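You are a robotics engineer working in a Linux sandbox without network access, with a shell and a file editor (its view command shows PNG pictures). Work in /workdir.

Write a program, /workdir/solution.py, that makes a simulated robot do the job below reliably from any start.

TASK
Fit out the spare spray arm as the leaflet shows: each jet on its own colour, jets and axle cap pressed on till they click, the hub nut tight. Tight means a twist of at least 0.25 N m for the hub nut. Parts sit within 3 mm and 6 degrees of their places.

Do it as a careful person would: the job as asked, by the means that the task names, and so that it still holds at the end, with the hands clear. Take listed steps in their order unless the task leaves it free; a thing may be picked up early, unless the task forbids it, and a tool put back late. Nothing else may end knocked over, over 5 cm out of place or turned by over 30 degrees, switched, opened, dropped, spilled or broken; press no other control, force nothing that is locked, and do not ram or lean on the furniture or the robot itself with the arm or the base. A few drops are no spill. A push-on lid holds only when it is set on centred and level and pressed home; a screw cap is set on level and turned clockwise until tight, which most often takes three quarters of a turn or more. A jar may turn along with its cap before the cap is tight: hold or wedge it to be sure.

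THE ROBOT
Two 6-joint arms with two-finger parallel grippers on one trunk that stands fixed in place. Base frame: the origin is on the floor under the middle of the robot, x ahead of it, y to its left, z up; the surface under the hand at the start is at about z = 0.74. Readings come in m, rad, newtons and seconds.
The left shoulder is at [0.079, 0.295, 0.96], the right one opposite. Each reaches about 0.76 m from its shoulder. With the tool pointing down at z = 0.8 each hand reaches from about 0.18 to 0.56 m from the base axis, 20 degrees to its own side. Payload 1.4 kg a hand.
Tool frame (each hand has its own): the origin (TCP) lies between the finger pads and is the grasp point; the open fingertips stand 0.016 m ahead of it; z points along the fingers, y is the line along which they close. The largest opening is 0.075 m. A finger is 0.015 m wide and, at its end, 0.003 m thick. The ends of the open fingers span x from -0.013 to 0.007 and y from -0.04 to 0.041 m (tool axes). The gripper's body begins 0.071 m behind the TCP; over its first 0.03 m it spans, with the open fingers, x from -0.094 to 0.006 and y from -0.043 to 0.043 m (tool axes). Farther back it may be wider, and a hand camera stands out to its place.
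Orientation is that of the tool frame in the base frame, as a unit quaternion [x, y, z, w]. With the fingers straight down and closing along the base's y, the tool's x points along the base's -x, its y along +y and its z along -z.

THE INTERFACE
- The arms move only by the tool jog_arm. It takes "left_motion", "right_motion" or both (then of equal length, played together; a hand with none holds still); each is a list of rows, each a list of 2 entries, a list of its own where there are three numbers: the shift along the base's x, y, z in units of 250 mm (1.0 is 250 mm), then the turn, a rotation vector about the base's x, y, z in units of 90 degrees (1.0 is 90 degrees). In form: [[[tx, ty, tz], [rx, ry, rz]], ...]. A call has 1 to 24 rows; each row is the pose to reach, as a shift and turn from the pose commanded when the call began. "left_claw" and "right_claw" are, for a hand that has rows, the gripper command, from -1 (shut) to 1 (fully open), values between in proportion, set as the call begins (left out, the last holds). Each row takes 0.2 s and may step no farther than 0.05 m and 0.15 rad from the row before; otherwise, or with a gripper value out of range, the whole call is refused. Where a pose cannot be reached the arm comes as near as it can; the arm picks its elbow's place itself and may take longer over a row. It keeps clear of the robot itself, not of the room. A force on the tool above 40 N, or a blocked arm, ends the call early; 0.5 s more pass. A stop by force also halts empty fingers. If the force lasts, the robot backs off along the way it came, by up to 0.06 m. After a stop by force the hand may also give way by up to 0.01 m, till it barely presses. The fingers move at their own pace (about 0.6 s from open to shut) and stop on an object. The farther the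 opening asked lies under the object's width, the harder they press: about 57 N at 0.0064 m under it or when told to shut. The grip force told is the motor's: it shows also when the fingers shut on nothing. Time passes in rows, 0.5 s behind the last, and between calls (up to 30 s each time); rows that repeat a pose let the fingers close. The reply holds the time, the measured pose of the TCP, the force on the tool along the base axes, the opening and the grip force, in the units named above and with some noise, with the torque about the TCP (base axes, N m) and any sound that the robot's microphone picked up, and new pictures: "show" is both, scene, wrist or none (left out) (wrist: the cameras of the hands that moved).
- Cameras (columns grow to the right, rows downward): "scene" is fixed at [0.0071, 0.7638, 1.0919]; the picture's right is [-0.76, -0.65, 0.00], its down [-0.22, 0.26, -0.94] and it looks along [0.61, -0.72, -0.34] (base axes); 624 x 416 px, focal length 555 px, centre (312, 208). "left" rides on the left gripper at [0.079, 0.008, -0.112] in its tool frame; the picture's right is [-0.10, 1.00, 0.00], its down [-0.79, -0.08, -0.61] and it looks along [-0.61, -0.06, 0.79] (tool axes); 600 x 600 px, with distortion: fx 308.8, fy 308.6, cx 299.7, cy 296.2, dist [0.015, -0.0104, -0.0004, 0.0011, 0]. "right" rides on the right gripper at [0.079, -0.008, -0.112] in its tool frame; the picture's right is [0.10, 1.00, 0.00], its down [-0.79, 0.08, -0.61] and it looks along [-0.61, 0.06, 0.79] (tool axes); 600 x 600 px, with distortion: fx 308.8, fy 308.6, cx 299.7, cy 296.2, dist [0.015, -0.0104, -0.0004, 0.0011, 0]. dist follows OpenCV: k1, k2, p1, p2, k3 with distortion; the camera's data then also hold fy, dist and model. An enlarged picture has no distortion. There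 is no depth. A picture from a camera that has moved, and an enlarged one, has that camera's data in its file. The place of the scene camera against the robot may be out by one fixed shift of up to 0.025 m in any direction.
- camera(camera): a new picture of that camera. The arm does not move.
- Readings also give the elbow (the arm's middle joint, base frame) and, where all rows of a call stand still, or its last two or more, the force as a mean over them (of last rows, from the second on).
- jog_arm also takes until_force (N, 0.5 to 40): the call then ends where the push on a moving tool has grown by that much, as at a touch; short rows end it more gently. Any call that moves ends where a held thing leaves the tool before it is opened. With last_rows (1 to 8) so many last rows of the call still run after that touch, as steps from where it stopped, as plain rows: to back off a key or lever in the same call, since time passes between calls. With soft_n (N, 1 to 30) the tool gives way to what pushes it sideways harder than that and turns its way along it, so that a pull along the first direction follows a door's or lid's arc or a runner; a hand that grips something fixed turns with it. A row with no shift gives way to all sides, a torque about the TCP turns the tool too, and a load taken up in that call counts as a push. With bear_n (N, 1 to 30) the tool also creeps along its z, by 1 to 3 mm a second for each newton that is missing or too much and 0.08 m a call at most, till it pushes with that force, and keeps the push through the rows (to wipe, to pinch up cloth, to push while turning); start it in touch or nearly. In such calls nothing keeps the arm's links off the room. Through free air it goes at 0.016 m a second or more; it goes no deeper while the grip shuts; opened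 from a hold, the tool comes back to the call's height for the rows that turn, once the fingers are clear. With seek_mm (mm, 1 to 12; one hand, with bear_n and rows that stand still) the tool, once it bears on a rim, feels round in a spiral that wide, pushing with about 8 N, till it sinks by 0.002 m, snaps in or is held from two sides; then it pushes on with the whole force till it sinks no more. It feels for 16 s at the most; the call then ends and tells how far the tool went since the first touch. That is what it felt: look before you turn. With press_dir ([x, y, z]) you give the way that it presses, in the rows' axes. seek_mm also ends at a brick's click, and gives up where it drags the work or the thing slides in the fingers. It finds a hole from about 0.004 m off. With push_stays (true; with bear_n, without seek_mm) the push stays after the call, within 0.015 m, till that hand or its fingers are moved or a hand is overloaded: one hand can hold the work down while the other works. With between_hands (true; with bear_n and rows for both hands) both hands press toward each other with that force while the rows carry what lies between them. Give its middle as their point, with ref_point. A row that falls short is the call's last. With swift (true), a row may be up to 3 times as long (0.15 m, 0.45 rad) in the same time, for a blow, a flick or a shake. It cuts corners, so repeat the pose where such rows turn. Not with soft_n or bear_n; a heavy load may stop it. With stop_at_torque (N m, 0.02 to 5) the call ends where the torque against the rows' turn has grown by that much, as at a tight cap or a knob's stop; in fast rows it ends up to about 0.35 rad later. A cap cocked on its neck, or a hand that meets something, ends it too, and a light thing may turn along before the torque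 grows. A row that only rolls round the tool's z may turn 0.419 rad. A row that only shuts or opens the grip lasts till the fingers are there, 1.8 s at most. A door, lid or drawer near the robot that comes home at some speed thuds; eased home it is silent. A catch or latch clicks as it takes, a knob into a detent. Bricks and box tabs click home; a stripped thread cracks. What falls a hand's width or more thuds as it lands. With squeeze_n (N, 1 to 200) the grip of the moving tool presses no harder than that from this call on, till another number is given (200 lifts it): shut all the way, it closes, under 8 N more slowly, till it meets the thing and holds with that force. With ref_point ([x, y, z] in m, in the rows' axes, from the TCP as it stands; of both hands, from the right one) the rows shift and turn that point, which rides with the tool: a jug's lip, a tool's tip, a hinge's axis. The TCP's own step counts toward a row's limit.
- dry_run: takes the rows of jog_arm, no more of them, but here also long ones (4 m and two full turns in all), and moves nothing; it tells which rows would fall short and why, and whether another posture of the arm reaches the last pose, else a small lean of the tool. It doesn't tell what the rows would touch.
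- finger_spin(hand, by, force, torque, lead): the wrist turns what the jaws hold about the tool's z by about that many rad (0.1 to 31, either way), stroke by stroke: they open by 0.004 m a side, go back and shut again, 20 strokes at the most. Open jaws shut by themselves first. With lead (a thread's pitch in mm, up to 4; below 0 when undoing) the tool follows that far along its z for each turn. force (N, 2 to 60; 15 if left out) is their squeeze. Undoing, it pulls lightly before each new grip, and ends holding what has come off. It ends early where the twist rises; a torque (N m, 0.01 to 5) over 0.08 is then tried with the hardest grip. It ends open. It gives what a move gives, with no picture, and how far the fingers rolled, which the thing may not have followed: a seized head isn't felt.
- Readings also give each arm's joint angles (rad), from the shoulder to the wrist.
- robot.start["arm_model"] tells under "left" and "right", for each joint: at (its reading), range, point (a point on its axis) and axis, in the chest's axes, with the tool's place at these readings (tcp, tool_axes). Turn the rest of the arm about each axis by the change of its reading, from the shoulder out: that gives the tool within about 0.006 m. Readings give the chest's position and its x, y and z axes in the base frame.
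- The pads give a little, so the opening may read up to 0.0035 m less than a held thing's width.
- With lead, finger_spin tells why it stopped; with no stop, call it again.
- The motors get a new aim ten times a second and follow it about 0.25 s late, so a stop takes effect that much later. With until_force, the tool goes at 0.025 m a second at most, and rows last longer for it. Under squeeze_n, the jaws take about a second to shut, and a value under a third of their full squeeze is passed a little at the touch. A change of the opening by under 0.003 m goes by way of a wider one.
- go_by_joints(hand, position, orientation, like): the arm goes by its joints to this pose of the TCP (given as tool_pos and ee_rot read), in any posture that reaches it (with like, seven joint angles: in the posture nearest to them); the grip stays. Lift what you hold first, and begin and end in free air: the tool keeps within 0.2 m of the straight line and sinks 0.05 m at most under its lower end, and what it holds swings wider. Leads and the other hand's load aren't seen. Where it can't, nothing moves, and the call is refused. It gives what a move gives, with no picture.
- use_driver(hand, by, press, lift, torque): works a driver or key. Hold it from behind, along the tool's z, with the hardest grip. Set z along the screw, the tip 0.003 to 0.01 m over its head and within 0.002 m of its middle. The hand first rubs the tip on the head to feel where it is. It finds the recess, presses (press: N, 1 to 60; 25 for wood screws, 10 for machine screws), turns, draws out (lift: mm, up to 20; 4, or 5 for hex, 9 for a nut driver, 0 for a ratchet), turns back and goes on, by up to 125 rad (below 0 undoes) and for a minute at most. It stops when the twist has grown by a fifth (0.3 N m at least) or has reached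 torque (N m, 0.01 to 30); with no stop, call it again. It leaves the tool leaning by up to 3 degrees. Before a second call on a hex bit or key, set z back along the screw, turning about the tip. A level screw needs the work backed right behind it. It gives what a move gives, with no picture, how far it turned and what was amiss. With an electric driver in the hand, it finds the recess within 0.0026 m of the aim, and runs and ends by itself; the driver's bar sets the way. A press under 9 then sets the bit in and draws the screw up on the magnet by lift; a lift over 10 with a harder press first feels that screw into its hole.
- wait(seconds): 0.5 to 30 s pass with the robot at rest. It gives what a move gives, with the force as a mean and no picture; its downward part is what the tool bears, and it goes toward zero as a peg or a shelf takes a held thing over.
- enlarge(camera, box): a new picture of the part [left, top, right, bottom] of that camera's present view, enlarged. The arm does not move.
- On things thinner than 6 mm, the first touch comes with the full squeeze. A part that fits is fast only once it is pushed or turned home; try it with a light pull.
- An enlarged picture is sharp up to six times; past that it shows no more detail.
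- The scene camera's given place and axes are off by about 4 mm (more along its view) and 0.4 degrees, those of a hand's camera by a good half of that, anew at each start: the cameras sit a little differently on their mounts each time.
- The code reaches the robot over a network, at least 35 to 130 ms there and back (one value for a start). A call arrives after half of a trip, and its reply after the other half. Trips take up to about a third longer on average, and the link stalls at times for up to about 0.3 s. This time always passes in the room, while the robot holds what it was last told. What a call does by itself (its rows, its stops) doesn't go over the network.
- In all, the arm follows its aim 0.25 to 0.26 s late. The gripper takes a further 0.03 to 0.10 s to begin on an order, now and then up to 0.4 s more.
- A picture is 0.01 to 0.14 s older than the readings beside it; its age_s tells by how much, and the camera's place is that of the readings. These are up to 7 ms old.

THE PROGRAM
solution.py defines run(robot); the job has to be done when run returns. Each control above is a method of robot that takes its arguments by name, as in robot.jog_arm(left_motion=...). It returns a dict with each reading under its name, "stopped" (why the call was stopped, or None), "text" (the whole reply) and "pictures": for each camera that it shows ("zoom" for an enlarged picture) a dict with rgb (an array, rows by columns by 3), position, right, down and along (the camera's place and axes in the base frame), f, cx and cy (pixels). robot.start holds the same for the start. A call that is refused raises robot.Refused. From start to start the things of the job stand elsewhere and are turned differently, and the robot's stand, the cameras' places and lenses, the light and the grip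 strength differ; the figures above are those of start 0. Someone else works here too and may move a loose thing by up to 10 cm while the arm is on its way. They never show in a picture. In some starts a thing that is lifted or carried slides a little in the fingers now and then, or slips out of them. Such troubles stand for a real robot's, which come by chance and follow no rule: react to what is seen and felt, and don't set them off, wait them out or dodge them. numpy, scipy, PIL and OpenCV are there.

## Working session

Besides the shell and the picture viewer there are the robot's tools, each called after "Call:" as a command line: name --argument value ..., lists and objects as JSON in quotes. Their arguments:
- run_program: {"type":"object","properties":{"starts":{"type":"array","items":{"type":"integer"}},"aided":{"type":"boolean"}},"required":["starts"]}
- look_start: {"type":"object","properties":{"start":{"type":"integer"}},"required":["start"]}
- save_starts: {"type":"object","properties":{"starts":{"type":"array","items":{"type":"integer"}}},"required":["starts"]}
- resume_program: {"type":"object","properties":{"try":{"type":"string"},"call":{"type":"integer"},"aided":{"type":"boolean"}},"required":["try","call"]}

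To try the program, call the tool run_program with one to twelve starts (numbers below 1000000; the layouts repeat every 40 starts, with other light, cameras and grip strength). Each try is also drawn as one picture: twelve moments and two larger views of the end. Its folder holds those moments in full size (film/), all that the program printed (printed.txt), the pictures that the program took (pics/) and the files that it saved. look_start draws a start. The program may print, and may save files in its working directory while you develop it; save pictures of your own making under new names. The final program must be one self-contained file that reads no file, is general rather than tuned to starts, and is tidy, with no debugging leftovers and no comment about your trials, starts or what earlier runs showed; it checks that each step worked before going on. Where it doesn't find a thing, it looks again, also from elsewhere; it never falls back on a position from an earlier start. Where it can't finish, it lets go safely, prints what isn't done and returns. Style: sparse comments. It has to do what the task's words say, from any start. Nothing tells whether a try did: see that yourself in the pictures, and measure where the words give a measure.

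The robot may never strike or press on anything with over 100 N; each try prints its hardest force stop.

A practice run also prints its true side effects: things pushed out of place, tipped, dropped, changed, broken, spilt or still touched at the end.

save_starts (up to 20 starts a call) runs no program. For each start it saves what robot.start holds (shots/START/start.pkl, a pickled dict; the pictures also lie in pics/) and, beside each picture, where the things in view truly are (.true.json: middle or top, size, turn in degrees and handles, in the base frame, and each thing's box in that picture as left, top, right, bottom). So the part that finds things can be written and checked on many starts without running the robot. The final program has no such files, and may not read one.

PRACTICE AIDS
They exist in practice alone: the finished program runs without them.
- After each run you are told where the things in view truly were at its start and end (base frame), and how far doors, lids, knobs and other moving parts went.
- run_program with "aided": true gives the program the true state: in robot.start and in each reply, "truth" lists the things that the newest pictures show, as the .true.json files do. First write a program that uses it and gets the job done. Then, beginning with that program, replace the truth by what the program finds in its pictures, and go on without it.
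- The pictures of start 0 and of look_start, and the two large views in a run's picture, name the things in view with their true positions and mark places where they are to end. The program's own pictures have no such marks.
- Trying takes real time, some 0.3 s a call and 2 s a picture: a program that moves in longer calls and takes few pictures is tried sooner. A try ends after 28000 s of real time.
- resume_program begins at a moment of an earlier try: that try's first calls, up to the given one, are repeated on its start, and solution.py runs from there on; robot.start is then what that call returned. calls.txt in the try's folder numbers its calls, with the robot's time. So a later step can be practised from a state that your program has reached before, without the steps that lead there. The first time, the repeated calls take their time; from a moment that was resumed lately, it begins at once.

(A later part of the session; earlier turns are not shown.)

View /workdir/runs/012_start8/film.png

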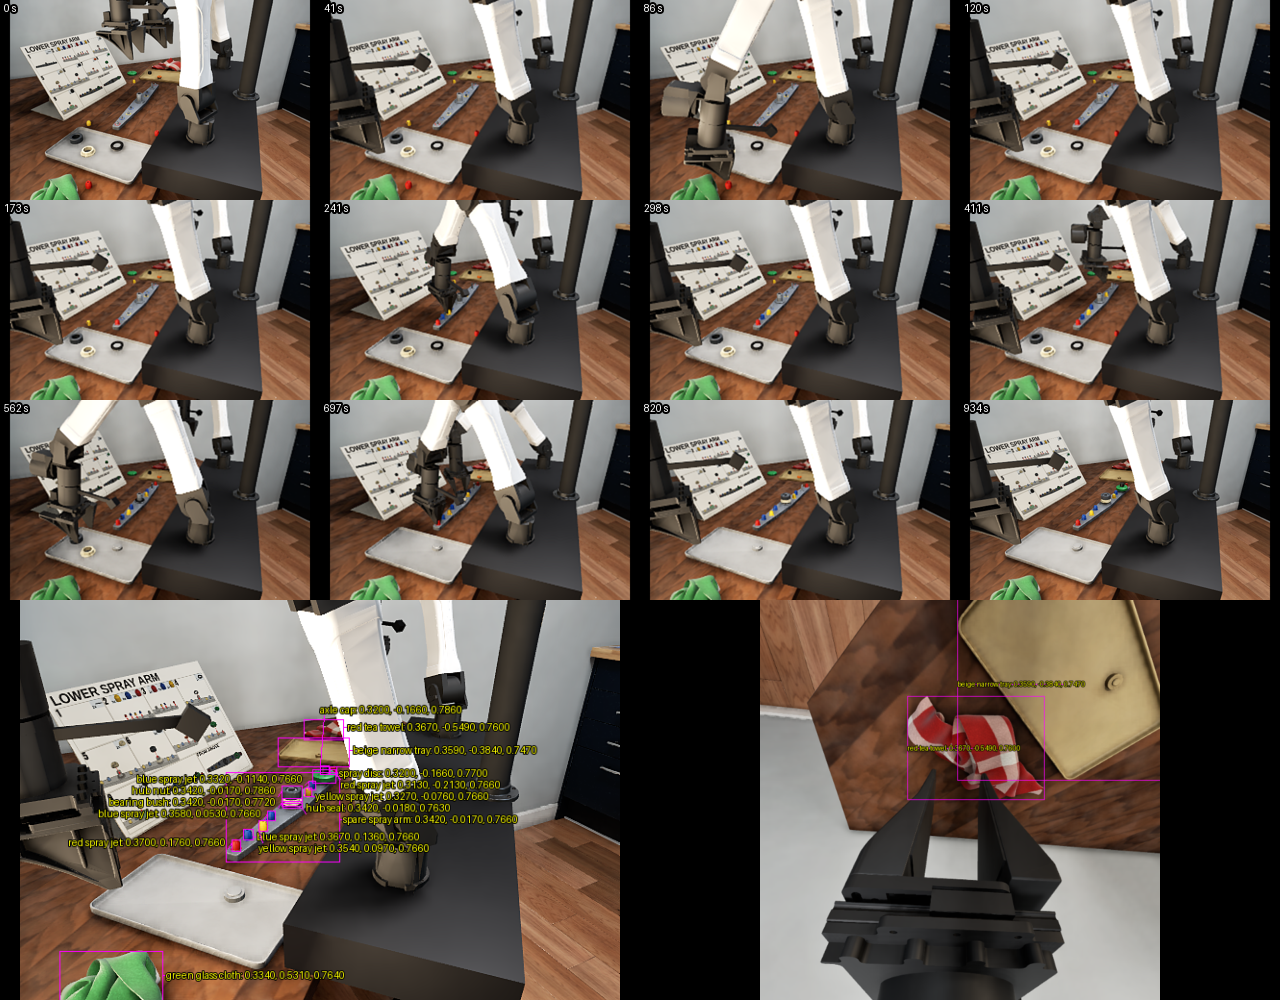

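```bash
cd /workdir && awk '/>tighten/,/>fill seat\[washer/' runs/012_start8/log.txt | cut -c1-260
```

```text
>tighten seat[nut 0] t625 c657
! l 628.2 n11 (363.5,176.4,805.2) (-11.8,9.8) lag(-1.0,0.3,2.5) (0.3,0.1,0.3) F(-0.7,0.2,3.6) M(0.00,0.09,0.03) gap(29.4)   ["left joints allow a turn about the tool's z of: [2.269, -1.92]"]
 sight_arm v101 = [(365.4,-20.0,739.8) R(-0.1,0.2,0.2)] 
! l 629.8 n4 (362.0,174.9,783.1) (-12.2,9.9) lag(-1.0,-0.5,0.7) (0.2,0.1,-0.1) F(1.1,-0.5,2.5) M(0.02,0.05,-0.01) gap(29.4)   ["left joints allow a turn about the tool's z of: [2.269, -1.92]"]
! l 630.6 n1 (362.7,175.4,780.1) (-12.0,9.9) lag(-1.0,-0.4,0.7) (0.2,0.1,0.1) F(0.1,-0.4,2.2) M(-0.01,0.08,0.02) gap(29.4)   ["left joints allow a turn about the tool's z of: [2.269, -1.92]"]
! l 631.4 n1 (363.1,175.4,778.2) (-12.0,9.7) lag(-0.9,-0.4,1.6) (0.3,0.2,0.1) F(0.1,0.8,1.9) M(0.01,0.08,0.00) gap(29.4)   ["left joints allow a turn about the tool's z of: [2.269, -1.92]"]
! l 632.2 n1 (363.4,175.3,777.3) (-12.0,9.7) lag(-0.5,-0.6,1.5) (0.3,0.2,0.1) F(-2.2,-0.3,3.1) M(0.00,0.08,0.02) gap(29.4)   ["left joints allow a turn about the tool's z of: [2.269, -1.92]"]
! l 633.4 n1 (363.3,175.3,777.3) (-12.0,9.7) lag(-0.6,-0.6,1.5) (0.3,0.2,0.1) F(0.5,-0.3,2.1) M(0.03,0.02,-0.02) gap(14.8)   ["left joints allow a turn about the tool's z of: [2.269, -1.92]"]
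! l 634.2 n1 (363.0,175.5,776.5) (-12.0,9.6) lag(-0.9,-0.3,3.7) (0.3,0.3,0.1) F(-0.5,0.1,10.1) M(-0.02,0.03,0.02) gap(14.8)   ["left joints allow a turn about the tool's z of: [2.269, -1.92]"]
 plan_strokes R seat[nut 0]  = [0.000 1.090 -0.830] 
! r 639.6 n22 (367.8,-17.0,833.5) (61.5,0.5) lag(1.0,2.9,1.7) (0.4,-0.4,-0.9) F(-4.9,-6.1,0.7) M(0.05,0.00,-0.04) gap(54.6)   ["right joints allow a turn about the tool's z of: [2.443, -1.745]"]
 sight_arm v102 = [(366.3,-20.1,739.8) R(-0.1,0.1,0.4)] 
! r 641.2 n4 (365.8,-19.1,815.8) (61.8,0.2) lag(-0.3,1.3,3.6) (0.2,-0.1,-0.7) F(-2.0,-1.9,2.2) M(-0.01,0.04,-0.04) gap(54.6)   ["right joints allow a turn about the tool's z of: [2.443, -1.745]"]
! r 642.0 n1 (366.4,-18.9,812.4) (61.9,0.2) lag(0.1,2.3,3.2) (0.2,-0.1,-0.6) F(-1.1,0.4,2.6) M(-0.03,0.06,-0.04) gap(54.6)   ["right joints allow a turn about the tool's z of: [2.443, -1.745]"]
! r 642.8 n1 (366.1,-19.4,809.9) (61.9,0.2) lag(0.0,2.7,3.7) (0.2,-0.1,-0.6) F(-1.0,0.8,1.9) M(-0.06,0.02,-0.02) gap(54.6)   ["right joints allow a turn about the tool's z of: [2.443, -1.745]"]
! r 643.6 n1 (366.4,-20.5,806.0) (61.9,0.2) lag(0.3,2.2,2.5) (0.2,-0.1,-0.6) F(0.4,-0.2,1.1) M(-0.05,0.01,-0.04) gap(54.6)   ["right joints allow a turn about the tool's z of: [2.443, -1.745]"]
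! r 645.1 n1 (366.2,-20.5,806.0) (61.9,0.0) lag(0.1,2.2,2.5) (0.0,-0.1,-0.6) F(0.7,1.6,2.1) M(-0.02,0.04,0.01) gap(40.8)   ["right joints allow a turn about the tool's z of: [2.443, -1.745]"]
! r 650.1 n21 (364.4,-18.0,805.1) (-46.9,0.2) lag(0.5,0.8,3.5) (-0.2,-0.2,0.7) F(5.0,-0.2,4.1) M(0.67,-0.26,0.16) gap(40.8) {'stop_at_torque': 0.55}  ["right joints allow a turn about the tool's z of: [0.524, -3.665]"]
! r 651.1 n1 (364.1,-17.8,804.2) (-47.4,0.2) lag(0.2,1.0,2.7) (-0.2,-0.2,0.1) F(1.4,-0.4,1.4) M(-0.01,0.07,0.06) gap(55.6)   ["right joints allow a turn about the tool's z of: [0.524, -3.665]"]
! r 655.4 n18 (366.2,-18.9,812.8) (61.6,0.0) lag(0.1,1.5,0.6) (0.0,-0.1,-0.8) F(-1.5,-1.8,-1.5) M(0.02,-0.02,-0.05) gap(55.6)   ["right joints allow a turn about the tool's z of: [2.443, -1.745]"]
 sight_arm v103 = [(365.4,-18.9,740.0) R(0.0,0.2,0.5)] 
 part_on_post v104 nut (365.5,-19.0,776.0) 0.014 = fit(365.4,-18.9,786.0)(-0.01,-0.00,1.00) s1.00 n78 q1.00 
! r 656.8 n2 (365.0,-18.3,812.1) (61.8,-0.2) lag(-0.2,1.1,0.7) (-0.2,-0.0,-0.6) F(4.2,3.1,0.0) M(-0.02,0.05,-0.02) gap(55.6)   ["right joints allow a turn about the tool's z of: [2.443, -1.745]"]
! r 657.6 n1 (365.3,-18.6,810.3) (61.8,-0.0) lag(-0.0,1.5,1.9) (0.0,-0.1,-0.6) F(4.3,4.1,0.5) M(-0.04,0.02,-0.01) gap(55.6)   ["right joints allow a turn about the tool's z of: [2.443, -1.745]"]
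! r 658.5 n1 (365.7,-18.6,808.8) (61.8,0.2) lag(0.5,2.0,3.4) (0.1,-0.3,-0.6) F(0.2,0.0,2.8) M(-0.01,0.05,-0.03) gap(55.6)   ["right joints allow a turn about the tool's z of: [2.443, -1.745]"]
! r 659.3 n1 (364.6,-20.0,805.6) (61.7,-0.0) lag(-0.2,1.0,2.5) (0.0,-0.1,-0.7) F(0.3,0.8,1.7) M(-0.01,0.04,-0.01) gap(55.6)   ["right joints allow a turn about the tool's z of: [2.443, -1.745]"]
! r 660.8 n1 (364.7,-19.9,805.7) (61.8,0.1) lag(-0.1,1.1,2.6) (0.1,-0.2,-0.6) F(3.7,5.6,2.2) M(-0.10,0.13,-0.01) gap(40.6)   ["right joints allow a turn about the tool's z of: [2.443, -1.745]"]
! r 665.6 n21 (362.2,-17.5,804.7) (-46.6,0.1) lag(-1.5,0.2,3.5) (-0.2,0.1,1.0) F(4.0,-0.2,4.1) M(0.68,-0.23,0.14) gap(40.6) {'stop_at_torque': 0.55}  ["right joints allow a turn about the tool's z of: [0.524, -3.665]"]
! r 666.6 n1 (362.4,-16.5,803.5) (-47.4,0.1) lag(-1.3,1.2,2.4) (-0.1,-0.1,0.1) F(1.6,-0.2,1.7) M(-0.05,0.04,0.06) gap(56.4)   ["right joints allow a turn about the tool's z of: [0.524, -3.665]"]
! r 670.9 n18 (365.7,-18.6,811.5) (61.7,0.1) lag(0.6,0.7,0.1) (0.1,0.0,-0.7) F(2.8,4.3,-0.9) M(-0.06,-0.08,-0.11) gap(56.4)   ["right joints allow a turn about the tool's z of: [2.443, -1.745]"]
 sight_arm v105 = [(363.1,-18.0,740.2) R(0.0,-0.0,-0.2)] 
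 part_on_post v106 nut (363.1,-18.0,776.2) 0.014 = fit(363.0,-18.0,785.4)(-0.00,-0.00,1.00) s1.00 n78 q1.00 
! r 672.4 n2 (363.4,-18.0,811.5) (61.8,-0.1) lag(0.7,0.4,0.7) (-0.1,0.0,-0.6) F(5.5,4.3,-0.8) M(-0.06,-0.01,-0.02) gap(56.4)   ["right joints allow a turn about the tool's z of: [2.443, -1.745]"]
! r 673.2 n1 (362.8,-19.0,808.7) (61.8,-0.1) lag(0.5,-0.3,0.9) (0.0,0.1,-0.6) F(6.2,6.1,-1.6) M(-0.06,-0.02,-0.01) gap(56.4)   ["right joints allow a turn about the tool's z of: [2.443, -1.745]"]
! r 674.0 n1 (362.6,-18.5,807.2) (61.8,-0.1) lag(0.3,-0.2,2.3) (0.0,0.1,-0.6) F(-1.8,-3.3,-0.5) M(-0.07,0.00,0.02) gap(56.4)   ["right joints allow a turn about the tool's z of: [2.443, -1.745]"]
! r 674.8 n1 (363.5,-18.2,806.6) (61.8,0.2) lag(1.1,0.1,3.2) (0.2,-0.0,-0.6) F(-1.4,-2.2,1.6) M(-0.04,0.03,0.03) gap(56.4)   ["right joints allow a turn about the tool's z of: [2.443, -1.745]"]
! r 675.6 n1 (362.6,-18.2,804.8) (61.8,0.2) lag(0.7,0.2,2.2) (0.2,-0.0,-0.6) F(0.2,0.4,1.5) M(-0.07,0.02,0.03) gap(56.4)   ["right joints allow a turn about the tool's z of: [2.443, -1.745]"]
! r 677.1 n1 (362.6,-18.2,804.8) (61.9,0.1) lag(0.7,0.2,2.3) (0.1,-0.1,-0.5) F(0.6,-0.4,1.2) M(-0.03,0.07,0.02) gap(40.3)   ["right joints allow a turn about the tool's z of: [2.443, -1.745]"]
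! r 682.0 n21 (361.3,-18.1,803.8) (-46.8,0.1) lag(-1.6,-1.2,3.1) (-0.6,0.4,0.7) F(-5.3,-8.0,1.5) M(0.63,-0.20,0.12) gap(40.3) {'stop_at_torque': 0.55}  ["right joints allow a turn about the tool's z of: [0.524, -3.665]"]
! r 682.8 n1 (362.6,-15.8,803.1) (-47.2,0.1) lag(-0.4,1.1,2.5) (-0.2,0.1,0.4) F(-3.9,-3.6,0.1) M(-0.01,0.05,0.05) gap(56.4)   ["right joints allow a turn about the tool's z of: [0.524, -3.665]"]
! r 687.0 n18 (363.1,-17.8,811.1) (61.7,0.1) lag(0.4,0.6,0.3) (0.2,0.1,-0.7) F(3.3,3.4,-2.5) M(-0.04,-0.06,-0.05) gap(56.4)   ["right joints allow a turn about the tool's z of: [2.443, -1.745]"]
 sight_arm v107 = [(361.3,-18.0,740.2) R(0.0,0.1,-0.7)] 
 part_on_post v108 nut (361.4,-18.1,776.2) 0.014 = fit(361.4,-18.0,784.5)(-0.00,0.00,1.00) s1.00 n78 q1.00 
! r 688.5 n2 (361.9,-18.2,810.6) (61.7,0.1) lag(0.8,0.2,0.7) (0.2,0.1,-0.7) F(4.5,5.2,-1.4) M(-0.04,0.01,-0.01) gap(56.4)   ["right joints allow a turn about the tool's z of: [2.443, -1.745]"]
! r 689.3 n1 (361.3,-18.1,808.1) (61.7,0.1) lag(0.7,0.4,1.2) (0.2,0.1,-0.7) F(3.9,1.2,1.7) M(-0.04,-0.02,0.04) gap(56.4)   ["right joints allow a turn about the tool's z of: [2.443, -1.745]"]
! r 690.1 n1 (361.7,-17.7,806.7) (61.9,0.3) lag(1.2,1.1,2.8) (0.3,-0.1,-0.6) F(1.9,1.7,0.7) M(-0.03,0.04,0.01) gap(56.4)   ["right joints allow a turn about the tool's z of: [2.443, -1.745]"]
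! r 690.9 n1 (360.4,-18.7,804.0) (61.7,0.2) lag(0.3,0.4,1.9) (0.3,0.0,-0.7) F(2.0,2.8,0.7) M(-0.06,0.02,-0.01) gap(56.4)   ["right joints allow a turn about the tool's z of: [2.443, -1.745]"]
! r 692.0 n1 (360.5,-18.6,804.3) (61.8,-0.1) lag(0.3,0.5,2.1) (-0.0,0.1,-0.6) F(-4.8,-6.5,-0.3) M(0.22,-0.04,0.00) gap(40.3)   ["right joints allow a turn about the tool's z of: [2.443, -1.745]"]
! r 696.8 n21 (359.7,-17.1,803.1) (-46.9,0.1) lag(-0.9,-0.7,2.9) (-0.2,0.1,0.6) F(3.8,0.4,5.0) M(0.25,-0.25,0.11) gap(40.3) {'stop_at_torque': 0.55}  ["right joints allow a turn about the tool's z of: [0.524, -3.665]"]
! r 697.8 n1 (360.8,-15.8,802.4) (-47.4,0.1) lag(0.2,0.6,2.3) (-0.1,-0.1,0.1) F(0.1,-1.3,3.2) M(-0.02,0.06,0.08) gap(56.4)   ["right joints allow a turn about the tool's z of: [0.524, -3.665]"]
! r 702.0 n18 (361.6,-17.0,810.7) (61.7,0.2) lag(0.4,1.4,0.8) (0.3,0.0,-0.7) F(0.8,1.3,-1.9) M(0.04,-0.07,-0.06) gap(56.4)   ["right joints allow a turn about the tool's z of: [2.443, -1.745]"]
 sight_arm v109 = [(360.0,-17.4,740.0) R(0.1,0.2,-0.9)] 
 part_on_post v110 nut (360.1,-17.5,776.0) 0.014 = fit(360.0,-17.4,783.5)(-0.01,0.00,1.00) s1.00 n78 q1.00 
! r 703.5 n2 (360.1,-17.0,809.4) (61.9,0.1) lag(0.3,0.8,0.5) (0.1,0.1,-0.6) F(-0.3,0.1,-0.5) M(-0.03,0.00,0.00) gap(56.4)   ["right joints allow a turn about the tool's z of: [2.443, -1.745]"]
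! r 704.3 n1 (360.3,-17.0,808.2) (61.9,0.3) lag(0.7,1.4,2.3) (0.3,-0.1,-0.6) F(1.3,1.0,1.3) M(-0.03,0.00,-0.03) gap(56.4)   ["right joints allow a turn about the tool's z of: [2.443, -1.745]"]
! r 705.1 n1 (359.3,-17.8,804.9) (61.9,0.2) lag(0.1,1.2,2.0) (0.3,0.0,-0.6) F(1.8,2.6,0.9) M(-0.07,0.00,-0.04) gap(56.4)   ["right joints allow a turn about the tool's z of: [2.443, -1.745]"]
! r 705.9 n1 (359.7,-17.6,804.8) (61.8,0.3) lag(0.2,1.4,2.8) (0.3,-0.1,-0.7) F(-3.6,-4.2,1.6) M(-0.04,-0.02,-0.01) gap(56.4)   ["right joints allow a turn about the tool's z of: [2.443, -1.745]"]
! r 706.8 n1 (360.1,-17.5,803.9) (61.7,0.2) lag(0.5,1.7,2.7) (0.3,0.0,-0.7) F(-4.0,-3.8,0.4) M(-0.02,-0.02,-0.05) gap(56.4)   ["right joints allow a turn about the tool's z of: [2.443, -1.745]"]
! r 708.3 n1 (359.8,-17.4,803.8) (61.9,0.0) lag(0.2,1.8,2.6) (0.0,-0.1,-0.6) F(-2.3,-3.1,2.6) M(0.16,-0.01,0.01) gap(40.6)   ["right joints allow a turn about the tool's z of: [2.443, -1.745]"]
! r 713.1 n21 (357.4,-17.4,802.9) (-46.6,0.1) lag(-1.1,-1.0,3.5) (-0.5,0.4,1.0) F(-0.7,-4.4,4.6) M(0.76,-0.39,0.20) gap(40.6) {'stop_at_torque': 0.55}  ["right joints allow a turn about the tool's z of: [0.524, -3.665]"]
! r 714.1 n1 (358.7,-15.6,801.7) (-47.5,0.1) lag(0.2,0.8,2.5) (-0.2,0.1,0.0) F(2.8,1.4,0.0) M(-0.03,0.04,0.05) gap(55.6)   ["right joints allow a turn about the tool's z of: [0.524, -3.665]"]
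! r 718.3 n18 (359.8,-16.8,809.4) (61.5,0.0) lag(0.0,1.1,0.5) (0.0,-0.1,-1.0) F(-1.7,-1.4,-2.4) M(0.04,-0.04,-0.04) gap(55.6)   ["right joints allow a turn about the tool's z of: [2.443, -1.745]"]
 sight_arm v111 = [(357.0,-17.1,740.1) R(0.0,-0.0,-2.1)] 
 part_on_post v112 nut (357.0,-17.1,776.1) 0.014 = fit(356.9,-17.0,782.4)(-0.00,0.00,1.00) s1.00 n78 q1.00 
! r 719.8 n2 (356.4,-16.9,807.7) (61.7,-0.1) lag(-0.2,0.5,-0.1) (-0.1,-0.0,-0.7) F(4.0,3.4,0.4) M(-0.02,0.02,-0.03) gap(55.6)   ["right joints allow a turn about the tool's z of: [2.269, -1.745]"]
! r 720.6 n1 (357.0,-16.5,806.9) (61.7,0.1) lag(0.2,1.2,2.1) (0.1,-0.1,-0.7) F(1.0,1.1,0.5) M(-0.03,0.02,0.00) gap(55.6)   ["right joints allow a turn about the tool's z of: [2.269, -1.745]"]
! r 721.4 n1 (356.9,-17.2,804.4) (61.6,0.2) lag(0.4,1.0,2.6) (0.1,-0.2,-0.8) F(0.2,-0.4,1.8) M(-0.07,0.00,-0.01) gap(55.6)   ["right joints allow a turn about the tool's z of: [2.443, -1.745]"]
! r 722.2 n1 (357.1,-17.4,803.4) (61.6,0.2) lag(0.7,1.0,3.2) (0.1,-0.2,-0.8) F(0.5,1.5,2.0) M(-0.02,0.06,-0.03) gap(55.6)   ["right joints allow a turn about the tool's z of: [2.443, -1.745]"]
! r 723.0 n1 (356.7,-17.2,803.6) (61.7,0.2) lag(0.3,1.3,1.6) (0.1,-0.2,-0.7) F(-0.9,-1.6,-0.8) M(-0.01,0.04,0.04) gap(55.6)   ["right joints allow a turn about the tool's z of: [2.443, -1.745]"]
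! r 724.6 n1 (357.0,-17.5,803.6) (62.0,0.1) lag(0.6,1.0,1.6) (0.0,-0.2,-0.5) F(-4.1,-4.2,-0.1) M(0.07,-0.04,-0.01) gap(40.8)   ["right joints allow a turn about the tool's z of: [2.443, -1.745]"]
! r 729.4 n21 (354.9,-16.9,802.7) (-46.6,0.2) lag(-0.8,-0.8,2.5) (-0.6,0.3,1.0) F(1.8,-1.5,2.0) M(0.61,-0.22,0.14) gap(40.8) {'stop_at_torque': 0.55}  ["right joints allow a turn about the tool's z of: [0.349, -2.443]"]
! r 730.4 n1 (355.0,-15.3,802.7) (-47.6,0.2) lag(-0.7,0.8,2.5) (-0.5,0.2,-0.0) F(-2.8,-3.3,1.0) M(-0.04,0.05,0.07) gap(55.6)   ["right joints allow a turn about the tool's z of: [0.349, -2.443]"]
! r 734.6 n18 (358.0,-16.2,808.5) (61.9,0.1) lag(1.4,1.2,0.7) (0.2,-0.0,-0.6) F(3.5,4.4,-0.6) M(-0.03,-0.04,-0.06) gap(55.6)   ["right joints allow a turn about the tool's z of: [2.269, -1.745]"]
 sight_arm v113 = [(354.1,-16.7,740.0) R(0.0,0.2,-2.8)] 
 part_on_post v114 nut (354.2,-16.8,776.0) 0.014 = fit(354.2,-16.7,781.6)(-0.01,0.00,1.00) s1.00 n78 q1.00 
! r 736.1 n2 (354.4,-16.9,807.3) (62.2,-0.1) lag(0.5,0.2,0.3) (-0.1,0.1,-0.2) F(5.5,5.1,-1.3) M(-0.08,-0.03,-0.03) gap(55.6)   ["right joints allow a turn about the tool's z of: [2.269, -1.745]"]
! r 737.0 n1 (355.2,-15.6,806.0) (62.1,0.2) lag(1.5,1.7,2.0) (0.1,-0.2,-0.3) F(1.0,1.3,0.5) M(-0.06,-0.01,-0.03) gap(55.6)   ["right joints allow a turn about the tool's z of: [2.269, -1.745]"]
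! r 737.8 n1 (353.7,-16.7,802.9) (62.1,0.1) lag(0.8,1.5,1.9) (0.1,-0.0,-0.3) F(2.3,2.7,0.5) M(-0.03,0.02,-0.01) gap(55.6)   ["right joints allow a turn about the tool's z of: [2.269, -1.745]"]
! r 738.6 n1 (353.7,-16.8,802.9) (62.1,0.1) lag(0.7,1.7,2.9) (0.1,-0.0,-0.3) F(2.2,1.7,0.9) M(-0.06,0.00,-0.02) gap(55.6)   ["right joints allow a turn about the tool's z of: [2.269, -1.745]"]
! r 739.4 n1 (353.7,-17.6,801.0) (62.1,0.1) lag(0.6,1.0,1.9) (0.1,-0.0,-0.3) F(2.4,1.9,1.1) M(-0.05,-0.02,-0.03) gap(55.6)   ["right joints allow a turn about the tool's z of: [2.269, -1.745]"]
! r 740.9 n1 (353.6,-17.1,801.3) (62.1,0.1) lag(0.5,1.6,2.2) (0.0,-0.1,-0.3) F(-3.6,-5.0,1.0) M(0.15,0.03,-0.01) gap(40.8)   ["right joints allow a turn about the tool's z of: [2.269, -1.745]"]
! r 745.8 n21 (350.0,-15.6,800.2) (-46.3,-0.1) lag(-2.7,-0.6,2.9) (-0.4,0.5,1.3) F(3.8,-2.3,5.0) M(0.76,-0.33,0.13) gap(40.8) {'stop_at_torque': 0.55}  ["right joints allow a turn about the tool's z of: [0.349, -2.443]"]
! r 746.8 n1 (351.3,-14.3,799.1) (-47.3,-0.3) lag(-1.4,0.7,1.9) (-0.1,0.5,0.3) F(-3.2,-3.7,0.9) M(-0.03,0.09,0.04) gap(55.6)   ["right joints allow a turn about the tool's z of: [0.349, -2.443]"]
! r 751.0 n18 (354.4,-17.1,807.2) (61.6,0.1) lag(0.5,-0.0,0.2) (0.1,-0.1,-0.8) F(1.6,2.3,-1.2) M(-0.04,0.02,-0.07) gap(55.6)   ["right joints allow a turn about the tool's z of: [2.269, -1.745]"]
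 sight_arm v115 = [(350.1,-15.6,740.1) R(0.0,0.0,-4.2)] 
 part_on_post v116 nut (350.1,-15.6,776.1) 0.014 = fit(350.0,-15.5,780.8)(-0.01,0.00,1.00) s1.00 n72 q1.00 
! r 752.5 n2 (350.2,-16.0,806.4) (62.1,-0.1) lag(0.4,-0.0,0.2) (-0.1,0.0,-0.3) F(-0.2,-1.1,-0.7) M(-0.05,-0.01,0.03) gap(55.6)   ["right joints allow a turn about the tool's z of: [2.269, -0.349]"]
! r 753.3 n1 (350.8,-14.7,805.7) (62.1,0.3) lag(1.3,1.3,2.6) (0.2,-0.2,-0.3) F(-0.2,-1.0,1.4) M(-0.04,-0.01,0.02) gap(55.6)   ["right joints allow a turn about the tool's z of: [2.269, -0.349]"]
! r 754.1 n1 (350.1,-15.1,803.1) (62.1,0.3) lag(1.2,1.7,2.9) (0.2,-0.2,-0.3) F(0.0,-0.9,1.7) M(-0.06,0.03,0.04) gap(55.6)   ["right joints allow a turn about the tool's z of: [2.269, -0.349]"]
! r 755.0 n1 (349.5,-15.5,801.0) (62.1,0.3) lag(0.8,1.9,2.6) (0.2,-0.2,-0.3) F(-2.7,-3.2,1.2) M(-0.06,0.04,-0.02) gap(55.6)   ["right joints allow a turn about the tool's z of: [2.269, -1.745]"]
! r 756.5 n1 (349.6,-15.6,801.2) (62.1,0.3) lag(0.9,1.8,2.8) (0.2,-0.2,-0.3) F(2.9,3.4,3.8) M(-0.06,0.08,-0.02) gap(40.3)   ["right joints allow a turn about the tool's z of: [2.269, -1.745]"]
! r 761.3 n21 (346.6,-14.9,800.3) (-46.4,-0.0) lag(-2.2,-1.2,3.7) (-0.6,0.6,1.2) F(-3.0,-6.9,4.5) M(0.97,-0.40,0.16) gap(40.3) {'stop_at_torque': 0.55}  ["right joints allow a turn about the tool's z of: [0.349, -2.269]"]
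! r 762.4 n1 (348.3,-12.5,798.7) (-47.4,0.2) lag(-0.5,1.3,2.4) (-0.3,-0.0,0.1) F(-5.0,-4.6,1.6) M(0.00,-0.01,0.03) gap(56.4)   ["right joints allow a turn about the tool's z of: [0.349, -2.269]"]
! r 766.6 n18 (350.4,-15.1,806.3) (61.8,0.2) lag(0.6,1.0,0.1) (0.1,-0.3,-0.7) F(5.0,5.4,-0.9) M(-0.04,0.01,-0.05) gap(56.4)   ["right joints allow a turn about the tool's z of: [2.269, -0.349]"]
 sight_arm v117 = [(346.5,-14.5,740.1) R(0.0,-0.0,-5.3)] 
 part_on_post v118 nut (346.5,-14.5,776.1) 0.014 = fit(346.4,-14.4,779.7)(-0.00,0.00,1.00) s1.00 n78 q1.00 
! r 768.0 n2 (347.0,-15.2,806.8) (62.0,0.1) lag(0.9,-0.4,1.7) (0.0,-0.2,-0.5) F(3.0,3.5,-1.0) M(-0.04,0.01,0.00) gap(56.4)   ["right joints allow a turn about the tool's z of: [2.269, -0.349]"]
! r 768.9 n1 (346.7,-14.2,804.5) (62.0,0.3) lag(1.1,0.4,2.4) (0.2,-0.2,-0.4) F(1.7,1.5,0.8) M(-0.08,-0.01,0.04) gap(56.4)   ["right joints allow a turn about the tool's z of: [2.269, -0.349]"]
! r 769.7 n1 (347.4,-13.9,802.7) (62.0,0.5) lag(2.1,1.2,3.7) (0.4,-0.5,-0.4) F(0.6,-0.1,1.6) M(-0.05,0.06,0.04) gap(56.4)   ["right joints allow a turn about the tool's z of: [2.269, -0.349]"]
! r 770.5 n1 (346.0,-15.3,799.5) (62.0,0.4) lag(1.5,0.3,2.9) (0.3,-0.3,-0.4) F(0.3,0.1,1.3) M(-0.04,0.03,0.00) gap(56.4)   ["right joints allow a turn about the tool's z of: [2.269, -1.745]"]
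! r 772.0 n1 (346.0,-15.8,798.9) (62.0,0.5) lag(1.5,-0.2,2.4) (0.3,-0.4,-0.4) F(3.9,2.8,1.6) M(-0.15,0.09,-0.04) gap(40.3)   ["right joints allow a turn about the tool's z of: [2.269, -1.745]"]
! r 776.9 n21 (343.5,-14.3,798.0) (-46.3,0.2) lag(-2.4,-2.1,3.2) (-0.8,0.4,1.3) F(3.1,-1.6,5.1) M(0.57,-0.25,0.10) gap(40.3) {'stop_at_torque': 0.55}  ["right joints allow a turn about the tool's z of: [0.349, -2.094]"]
! r 778.0 n1 (346.1,-11.6,796.4) (-47.3,0.3) lag(0.2,0.7,1.8) (-0.2,-0.2,0.2) F(-4.4,-4.9,1.7) M(0.01,-0.02,0.08) gap(56.4)   ["right joints allow a turn about the tool's z of: [0.349, -2.094]"]
! r 782.2 n18 (347.0,-13.9,805.5) (61.7,-0.0) lag(0.9,0.9,0.4) (-0.0,-0.1,-0.7) F(-3.6,-3.9,-0.9) M(0.03,-0.03,-0.11) gap(56.4)   ["right joints allow a turn about the tool's z of: [2.269, -0.349]"]
 sight_arm v119 = [(343.6,-14.4,739.7) R(-0.0,0.2,-5.9)] 
 part_on_post v120 nut (343.7,-14.4,775.7) 0.014 = fit(343.6,-14.3,778.6)(-0.01,0.00,1.00) s1.00 n78 q1.00 
! r 783.7 n2 (343.7,-15.0,805.1) (62.0,-0.2) lag(0.3,-0.2,1.1) (-0.2,0.1,-0.5) F(4.6,4.3,-1.8) M(-0.05,-0.01,-0.01) gap(56.4)   ["right joints allow a turn about the tool's z of: [2.269, -0.175]"]
! r 784.5 n1 (343.9,-14.2,803.1) (62.0,0.1) lag(0.6,0.5,2.2) (0.0,-0.2,-0.4) F(2.3,3.3,0.4) M(-0.07,0.00,-0.01) gap(56.4)   ["right joints allow a turn about the tool's z of: [2.269, -0.175]"]
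! r 785.3 n1 (344.0,-13.7,801.1) (62.1,0.2) lag(1.0,1.3,3.2) (0.2,-0.2,-0.3) F(-0.4,-0.2,2.8) M(-0.04,0.02,-0.02) gap(56.4)   ["right joints allow a turn about the tool's z of: [2.269, -0.175]"]
! r 786.2 n1 (343.7,-14.6,798.8) (62.0,0.2) lag(1.1,1.0,3.0) (0.2,-0.2,-0.4) F(0.5,0.1,1.5) M(-0.02,0.00,-0.01) gap(56.4)   ["right joints allow a turn about the tool's z of: [2.269, -1.745]"]
! r 787.7 n1 (343.6,-14.9,798.5) (62.0,0.0) lag(1.0,0.7,2.6) (-0.1,-0.2,-0.5) F(-2.1,-2.7,1.6) M(0.05,0.01,-0.03) gap(40.3)   ["right joints allow a turn about the tool's z of: [2.269, -1.745]"]
! r 792.6 n21 (340.7,-13.7,797.5) (-46.4,-0.2) lag(-2.1,-0.8,3.4) (-0.4,0.6,1.2) F(4.1,0.1,4.5) M(0.52,-0.31,0.17) gap(40.3) {'stop_at_torque': 0.55}  ["right joints allow a turn about the tool's z of: [0.349, -2.094]"]
! r 793.6 n1 (341.8,-11.7,796.4) (-47.5,-0.1) lag(-1.0,1.3,2.4) (-0.3,0.5,0.0) F(-2.3,-2.6,1.5) M(0.00,0.08,0.08) gap(56.4)   ["right joints allow a turn about the tool's z of: [0.349, -2.094]"]
! r 797.9 n18 (343.2,-14.3,804.9) (61.6,0.1) lag(-0.2,0.5,0.9) (0.1,-0.1,-0.8) F(4.3,5.3,-0.8) M(-0.04,-0.02,-0.07) gap(56.4)   ["right joints allow a turn about the tool's z of: [2.269, -0.175]"]
 sight_arm v121 = [(340.5,-13.6,740.4) R(0.0,-0.0,-7.0)] 
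 part_on_post v122 nut (340.5,-13.6,776.4) 0.014 = fit(340.4,-13.5,778.4)(-0.01,0.00,1.00) s1.00 n78 q1.00 
! r 799.3 n2 (340.5,-13.9,804.3) (61.9,-0.0) lag(0.4,0.1,0.6) (-0.1,-0.1,-0.6) F(4.8,4.8,-1.0) M(-0.05,-0.02,-0.01) gap(56.4)   ["right joints allow a turn about the tool's z of: [2.269, -0.175]"]
! r 800.1 n1 (340.6,-13.2,802.9) (62.0,0.2) lag(0.7,0.8,2.2) (0.1,-0.2,-0.5) F(2.2,2.9,0.9) M(-0.05,0.04,0.01) gap(56.4)   ["right joints allow a turn about the tool's z of: [2.269, -0.175]"]
! r 801.0 n1 (340.8,-13.1,801.3) (62.0,0.4) lag(1.2,1.4,3.6) (0.3,-0.3,-0.4) F(0.3,0.3,1.1) M(-0.06,0.01,-0.03) gap(56.4)   ["right joints allow a turn about the tool's z of: [2.269, -0.175]"]
! r 801.8 n1 (340.3,-13.9,798.9) (62.0,0.4) lag(1.1,1.1,3.6) (0.3,-0.3,-0.4) F(0.1,1.2,2.3) M(-0.05,0.01,0.01) gap(56.4)   ["right joints allow a turn about the tool's z of: [2.269, -0.175]"]
! r 802.6 n1 (340.7,-14.1,799.4) (61.9,0.4) lag(1.5,0.9,1.8) (0.3,-0.3,-0.5) F(2.6,3.5,0.1) M(-0.05,-0.01,-0.06) gap(56.4)   ["right joints allow a turn about the tool's z of: [2.269, -0.175]"]
! r 804.1 n1 (340.5,-13.9,799.3) (62.0,0.4) lag(1.3,1.1,1.7) (0.3,-0.4,-0.4) F(-0.6,0.0,0.8) M(0.03,0.03,0.00) gap(40.8)   ["right joints allow a turn about the tool's z of: [2.269, -0.175]"]
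! r 806.0 n21 (337.6,-14.9,799.2) (46.9,-0.4) lag(-3.8,-1.3,3.2) (-5.5,-0.9,94.3) F(-0.1,0.7,0.8) M(-0.03,-0.05,-0.11) gap(40.8) {'stop_at_torque': 0.55} stopped in row 5 (right hand): the torque grew by the amount asked; the commanded pose is now the measured
! r 807.0 n1 (337.8,-14.4,799.1) (46.9,-0.3) lag(0.2,0.5,-0.1) (0.2,-0.1,0.0) F(-3.7,-4.0,0.1) M(-0.03,0.00,-0.05) gap(52.8)   ["right joints allow a turn about the tool's z of: [2.094, -2.094]"]
! r 808.4 n4 (338.3,-13.9,826.4) (47.0,-0.5) lag(0.7,0.8,-2.8) (-0.0,0.1,0.1) F(-0.7,-0.2,-3.6) M(0.01,-0.04,-0.02) gap(52.8)   ["right joints allow a turn about the tool's z of: [2.094, -0.349]"]
! r 813.5 n22 (278.6,-521.6,959.6) (-44.7,0.3) lag(-0.6,-2.4,-0.3) (-0.2,-0.2,0.3) F(-4.5,3.7,-2.9) M(-0.05,-0.02,0.05) gap(52.8)   ["right joints allow a turn about the tool's z of: [2.094, -2.094]"]
! l 814.5 n1 (362.5,177.2,776.6) (-11.9,9.7) lag(-0.9,1.5,3.8) (0.7,0.2,-0.0) F(-3.5,1.4,1.5) M(0.04,0.00,-0.02) gap(26.8)   ["left joints allow a turn about the tool's z of: [2.269, -1.92]"]
! l 816.0 n4 (362.9,177.3,804.6) (-11.8,9.7) lag(-0.2,1.6,2.0) (0.7,0.2,0.1) F(0.0,0.4,-3.2) M(-0.01,-0.08,0.00) gap(26.8)   ["left joints allow a turn about the tool's z of: [2.269, -1.92]"]
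! l 820.2 n18 (278.4,520.2,963.1) (45.1,0.1) lag(-0.8,1.0,3.1) (0.4,0.3,0.1) F(-4.4,-4.5,-2.6) M(0.07,-0.01,0.02) gap(26.8)   ["left joints allow a turn about the tool's z of: [2.094, -2.094]"]
>fill seat[washer -150] t820 c784
```

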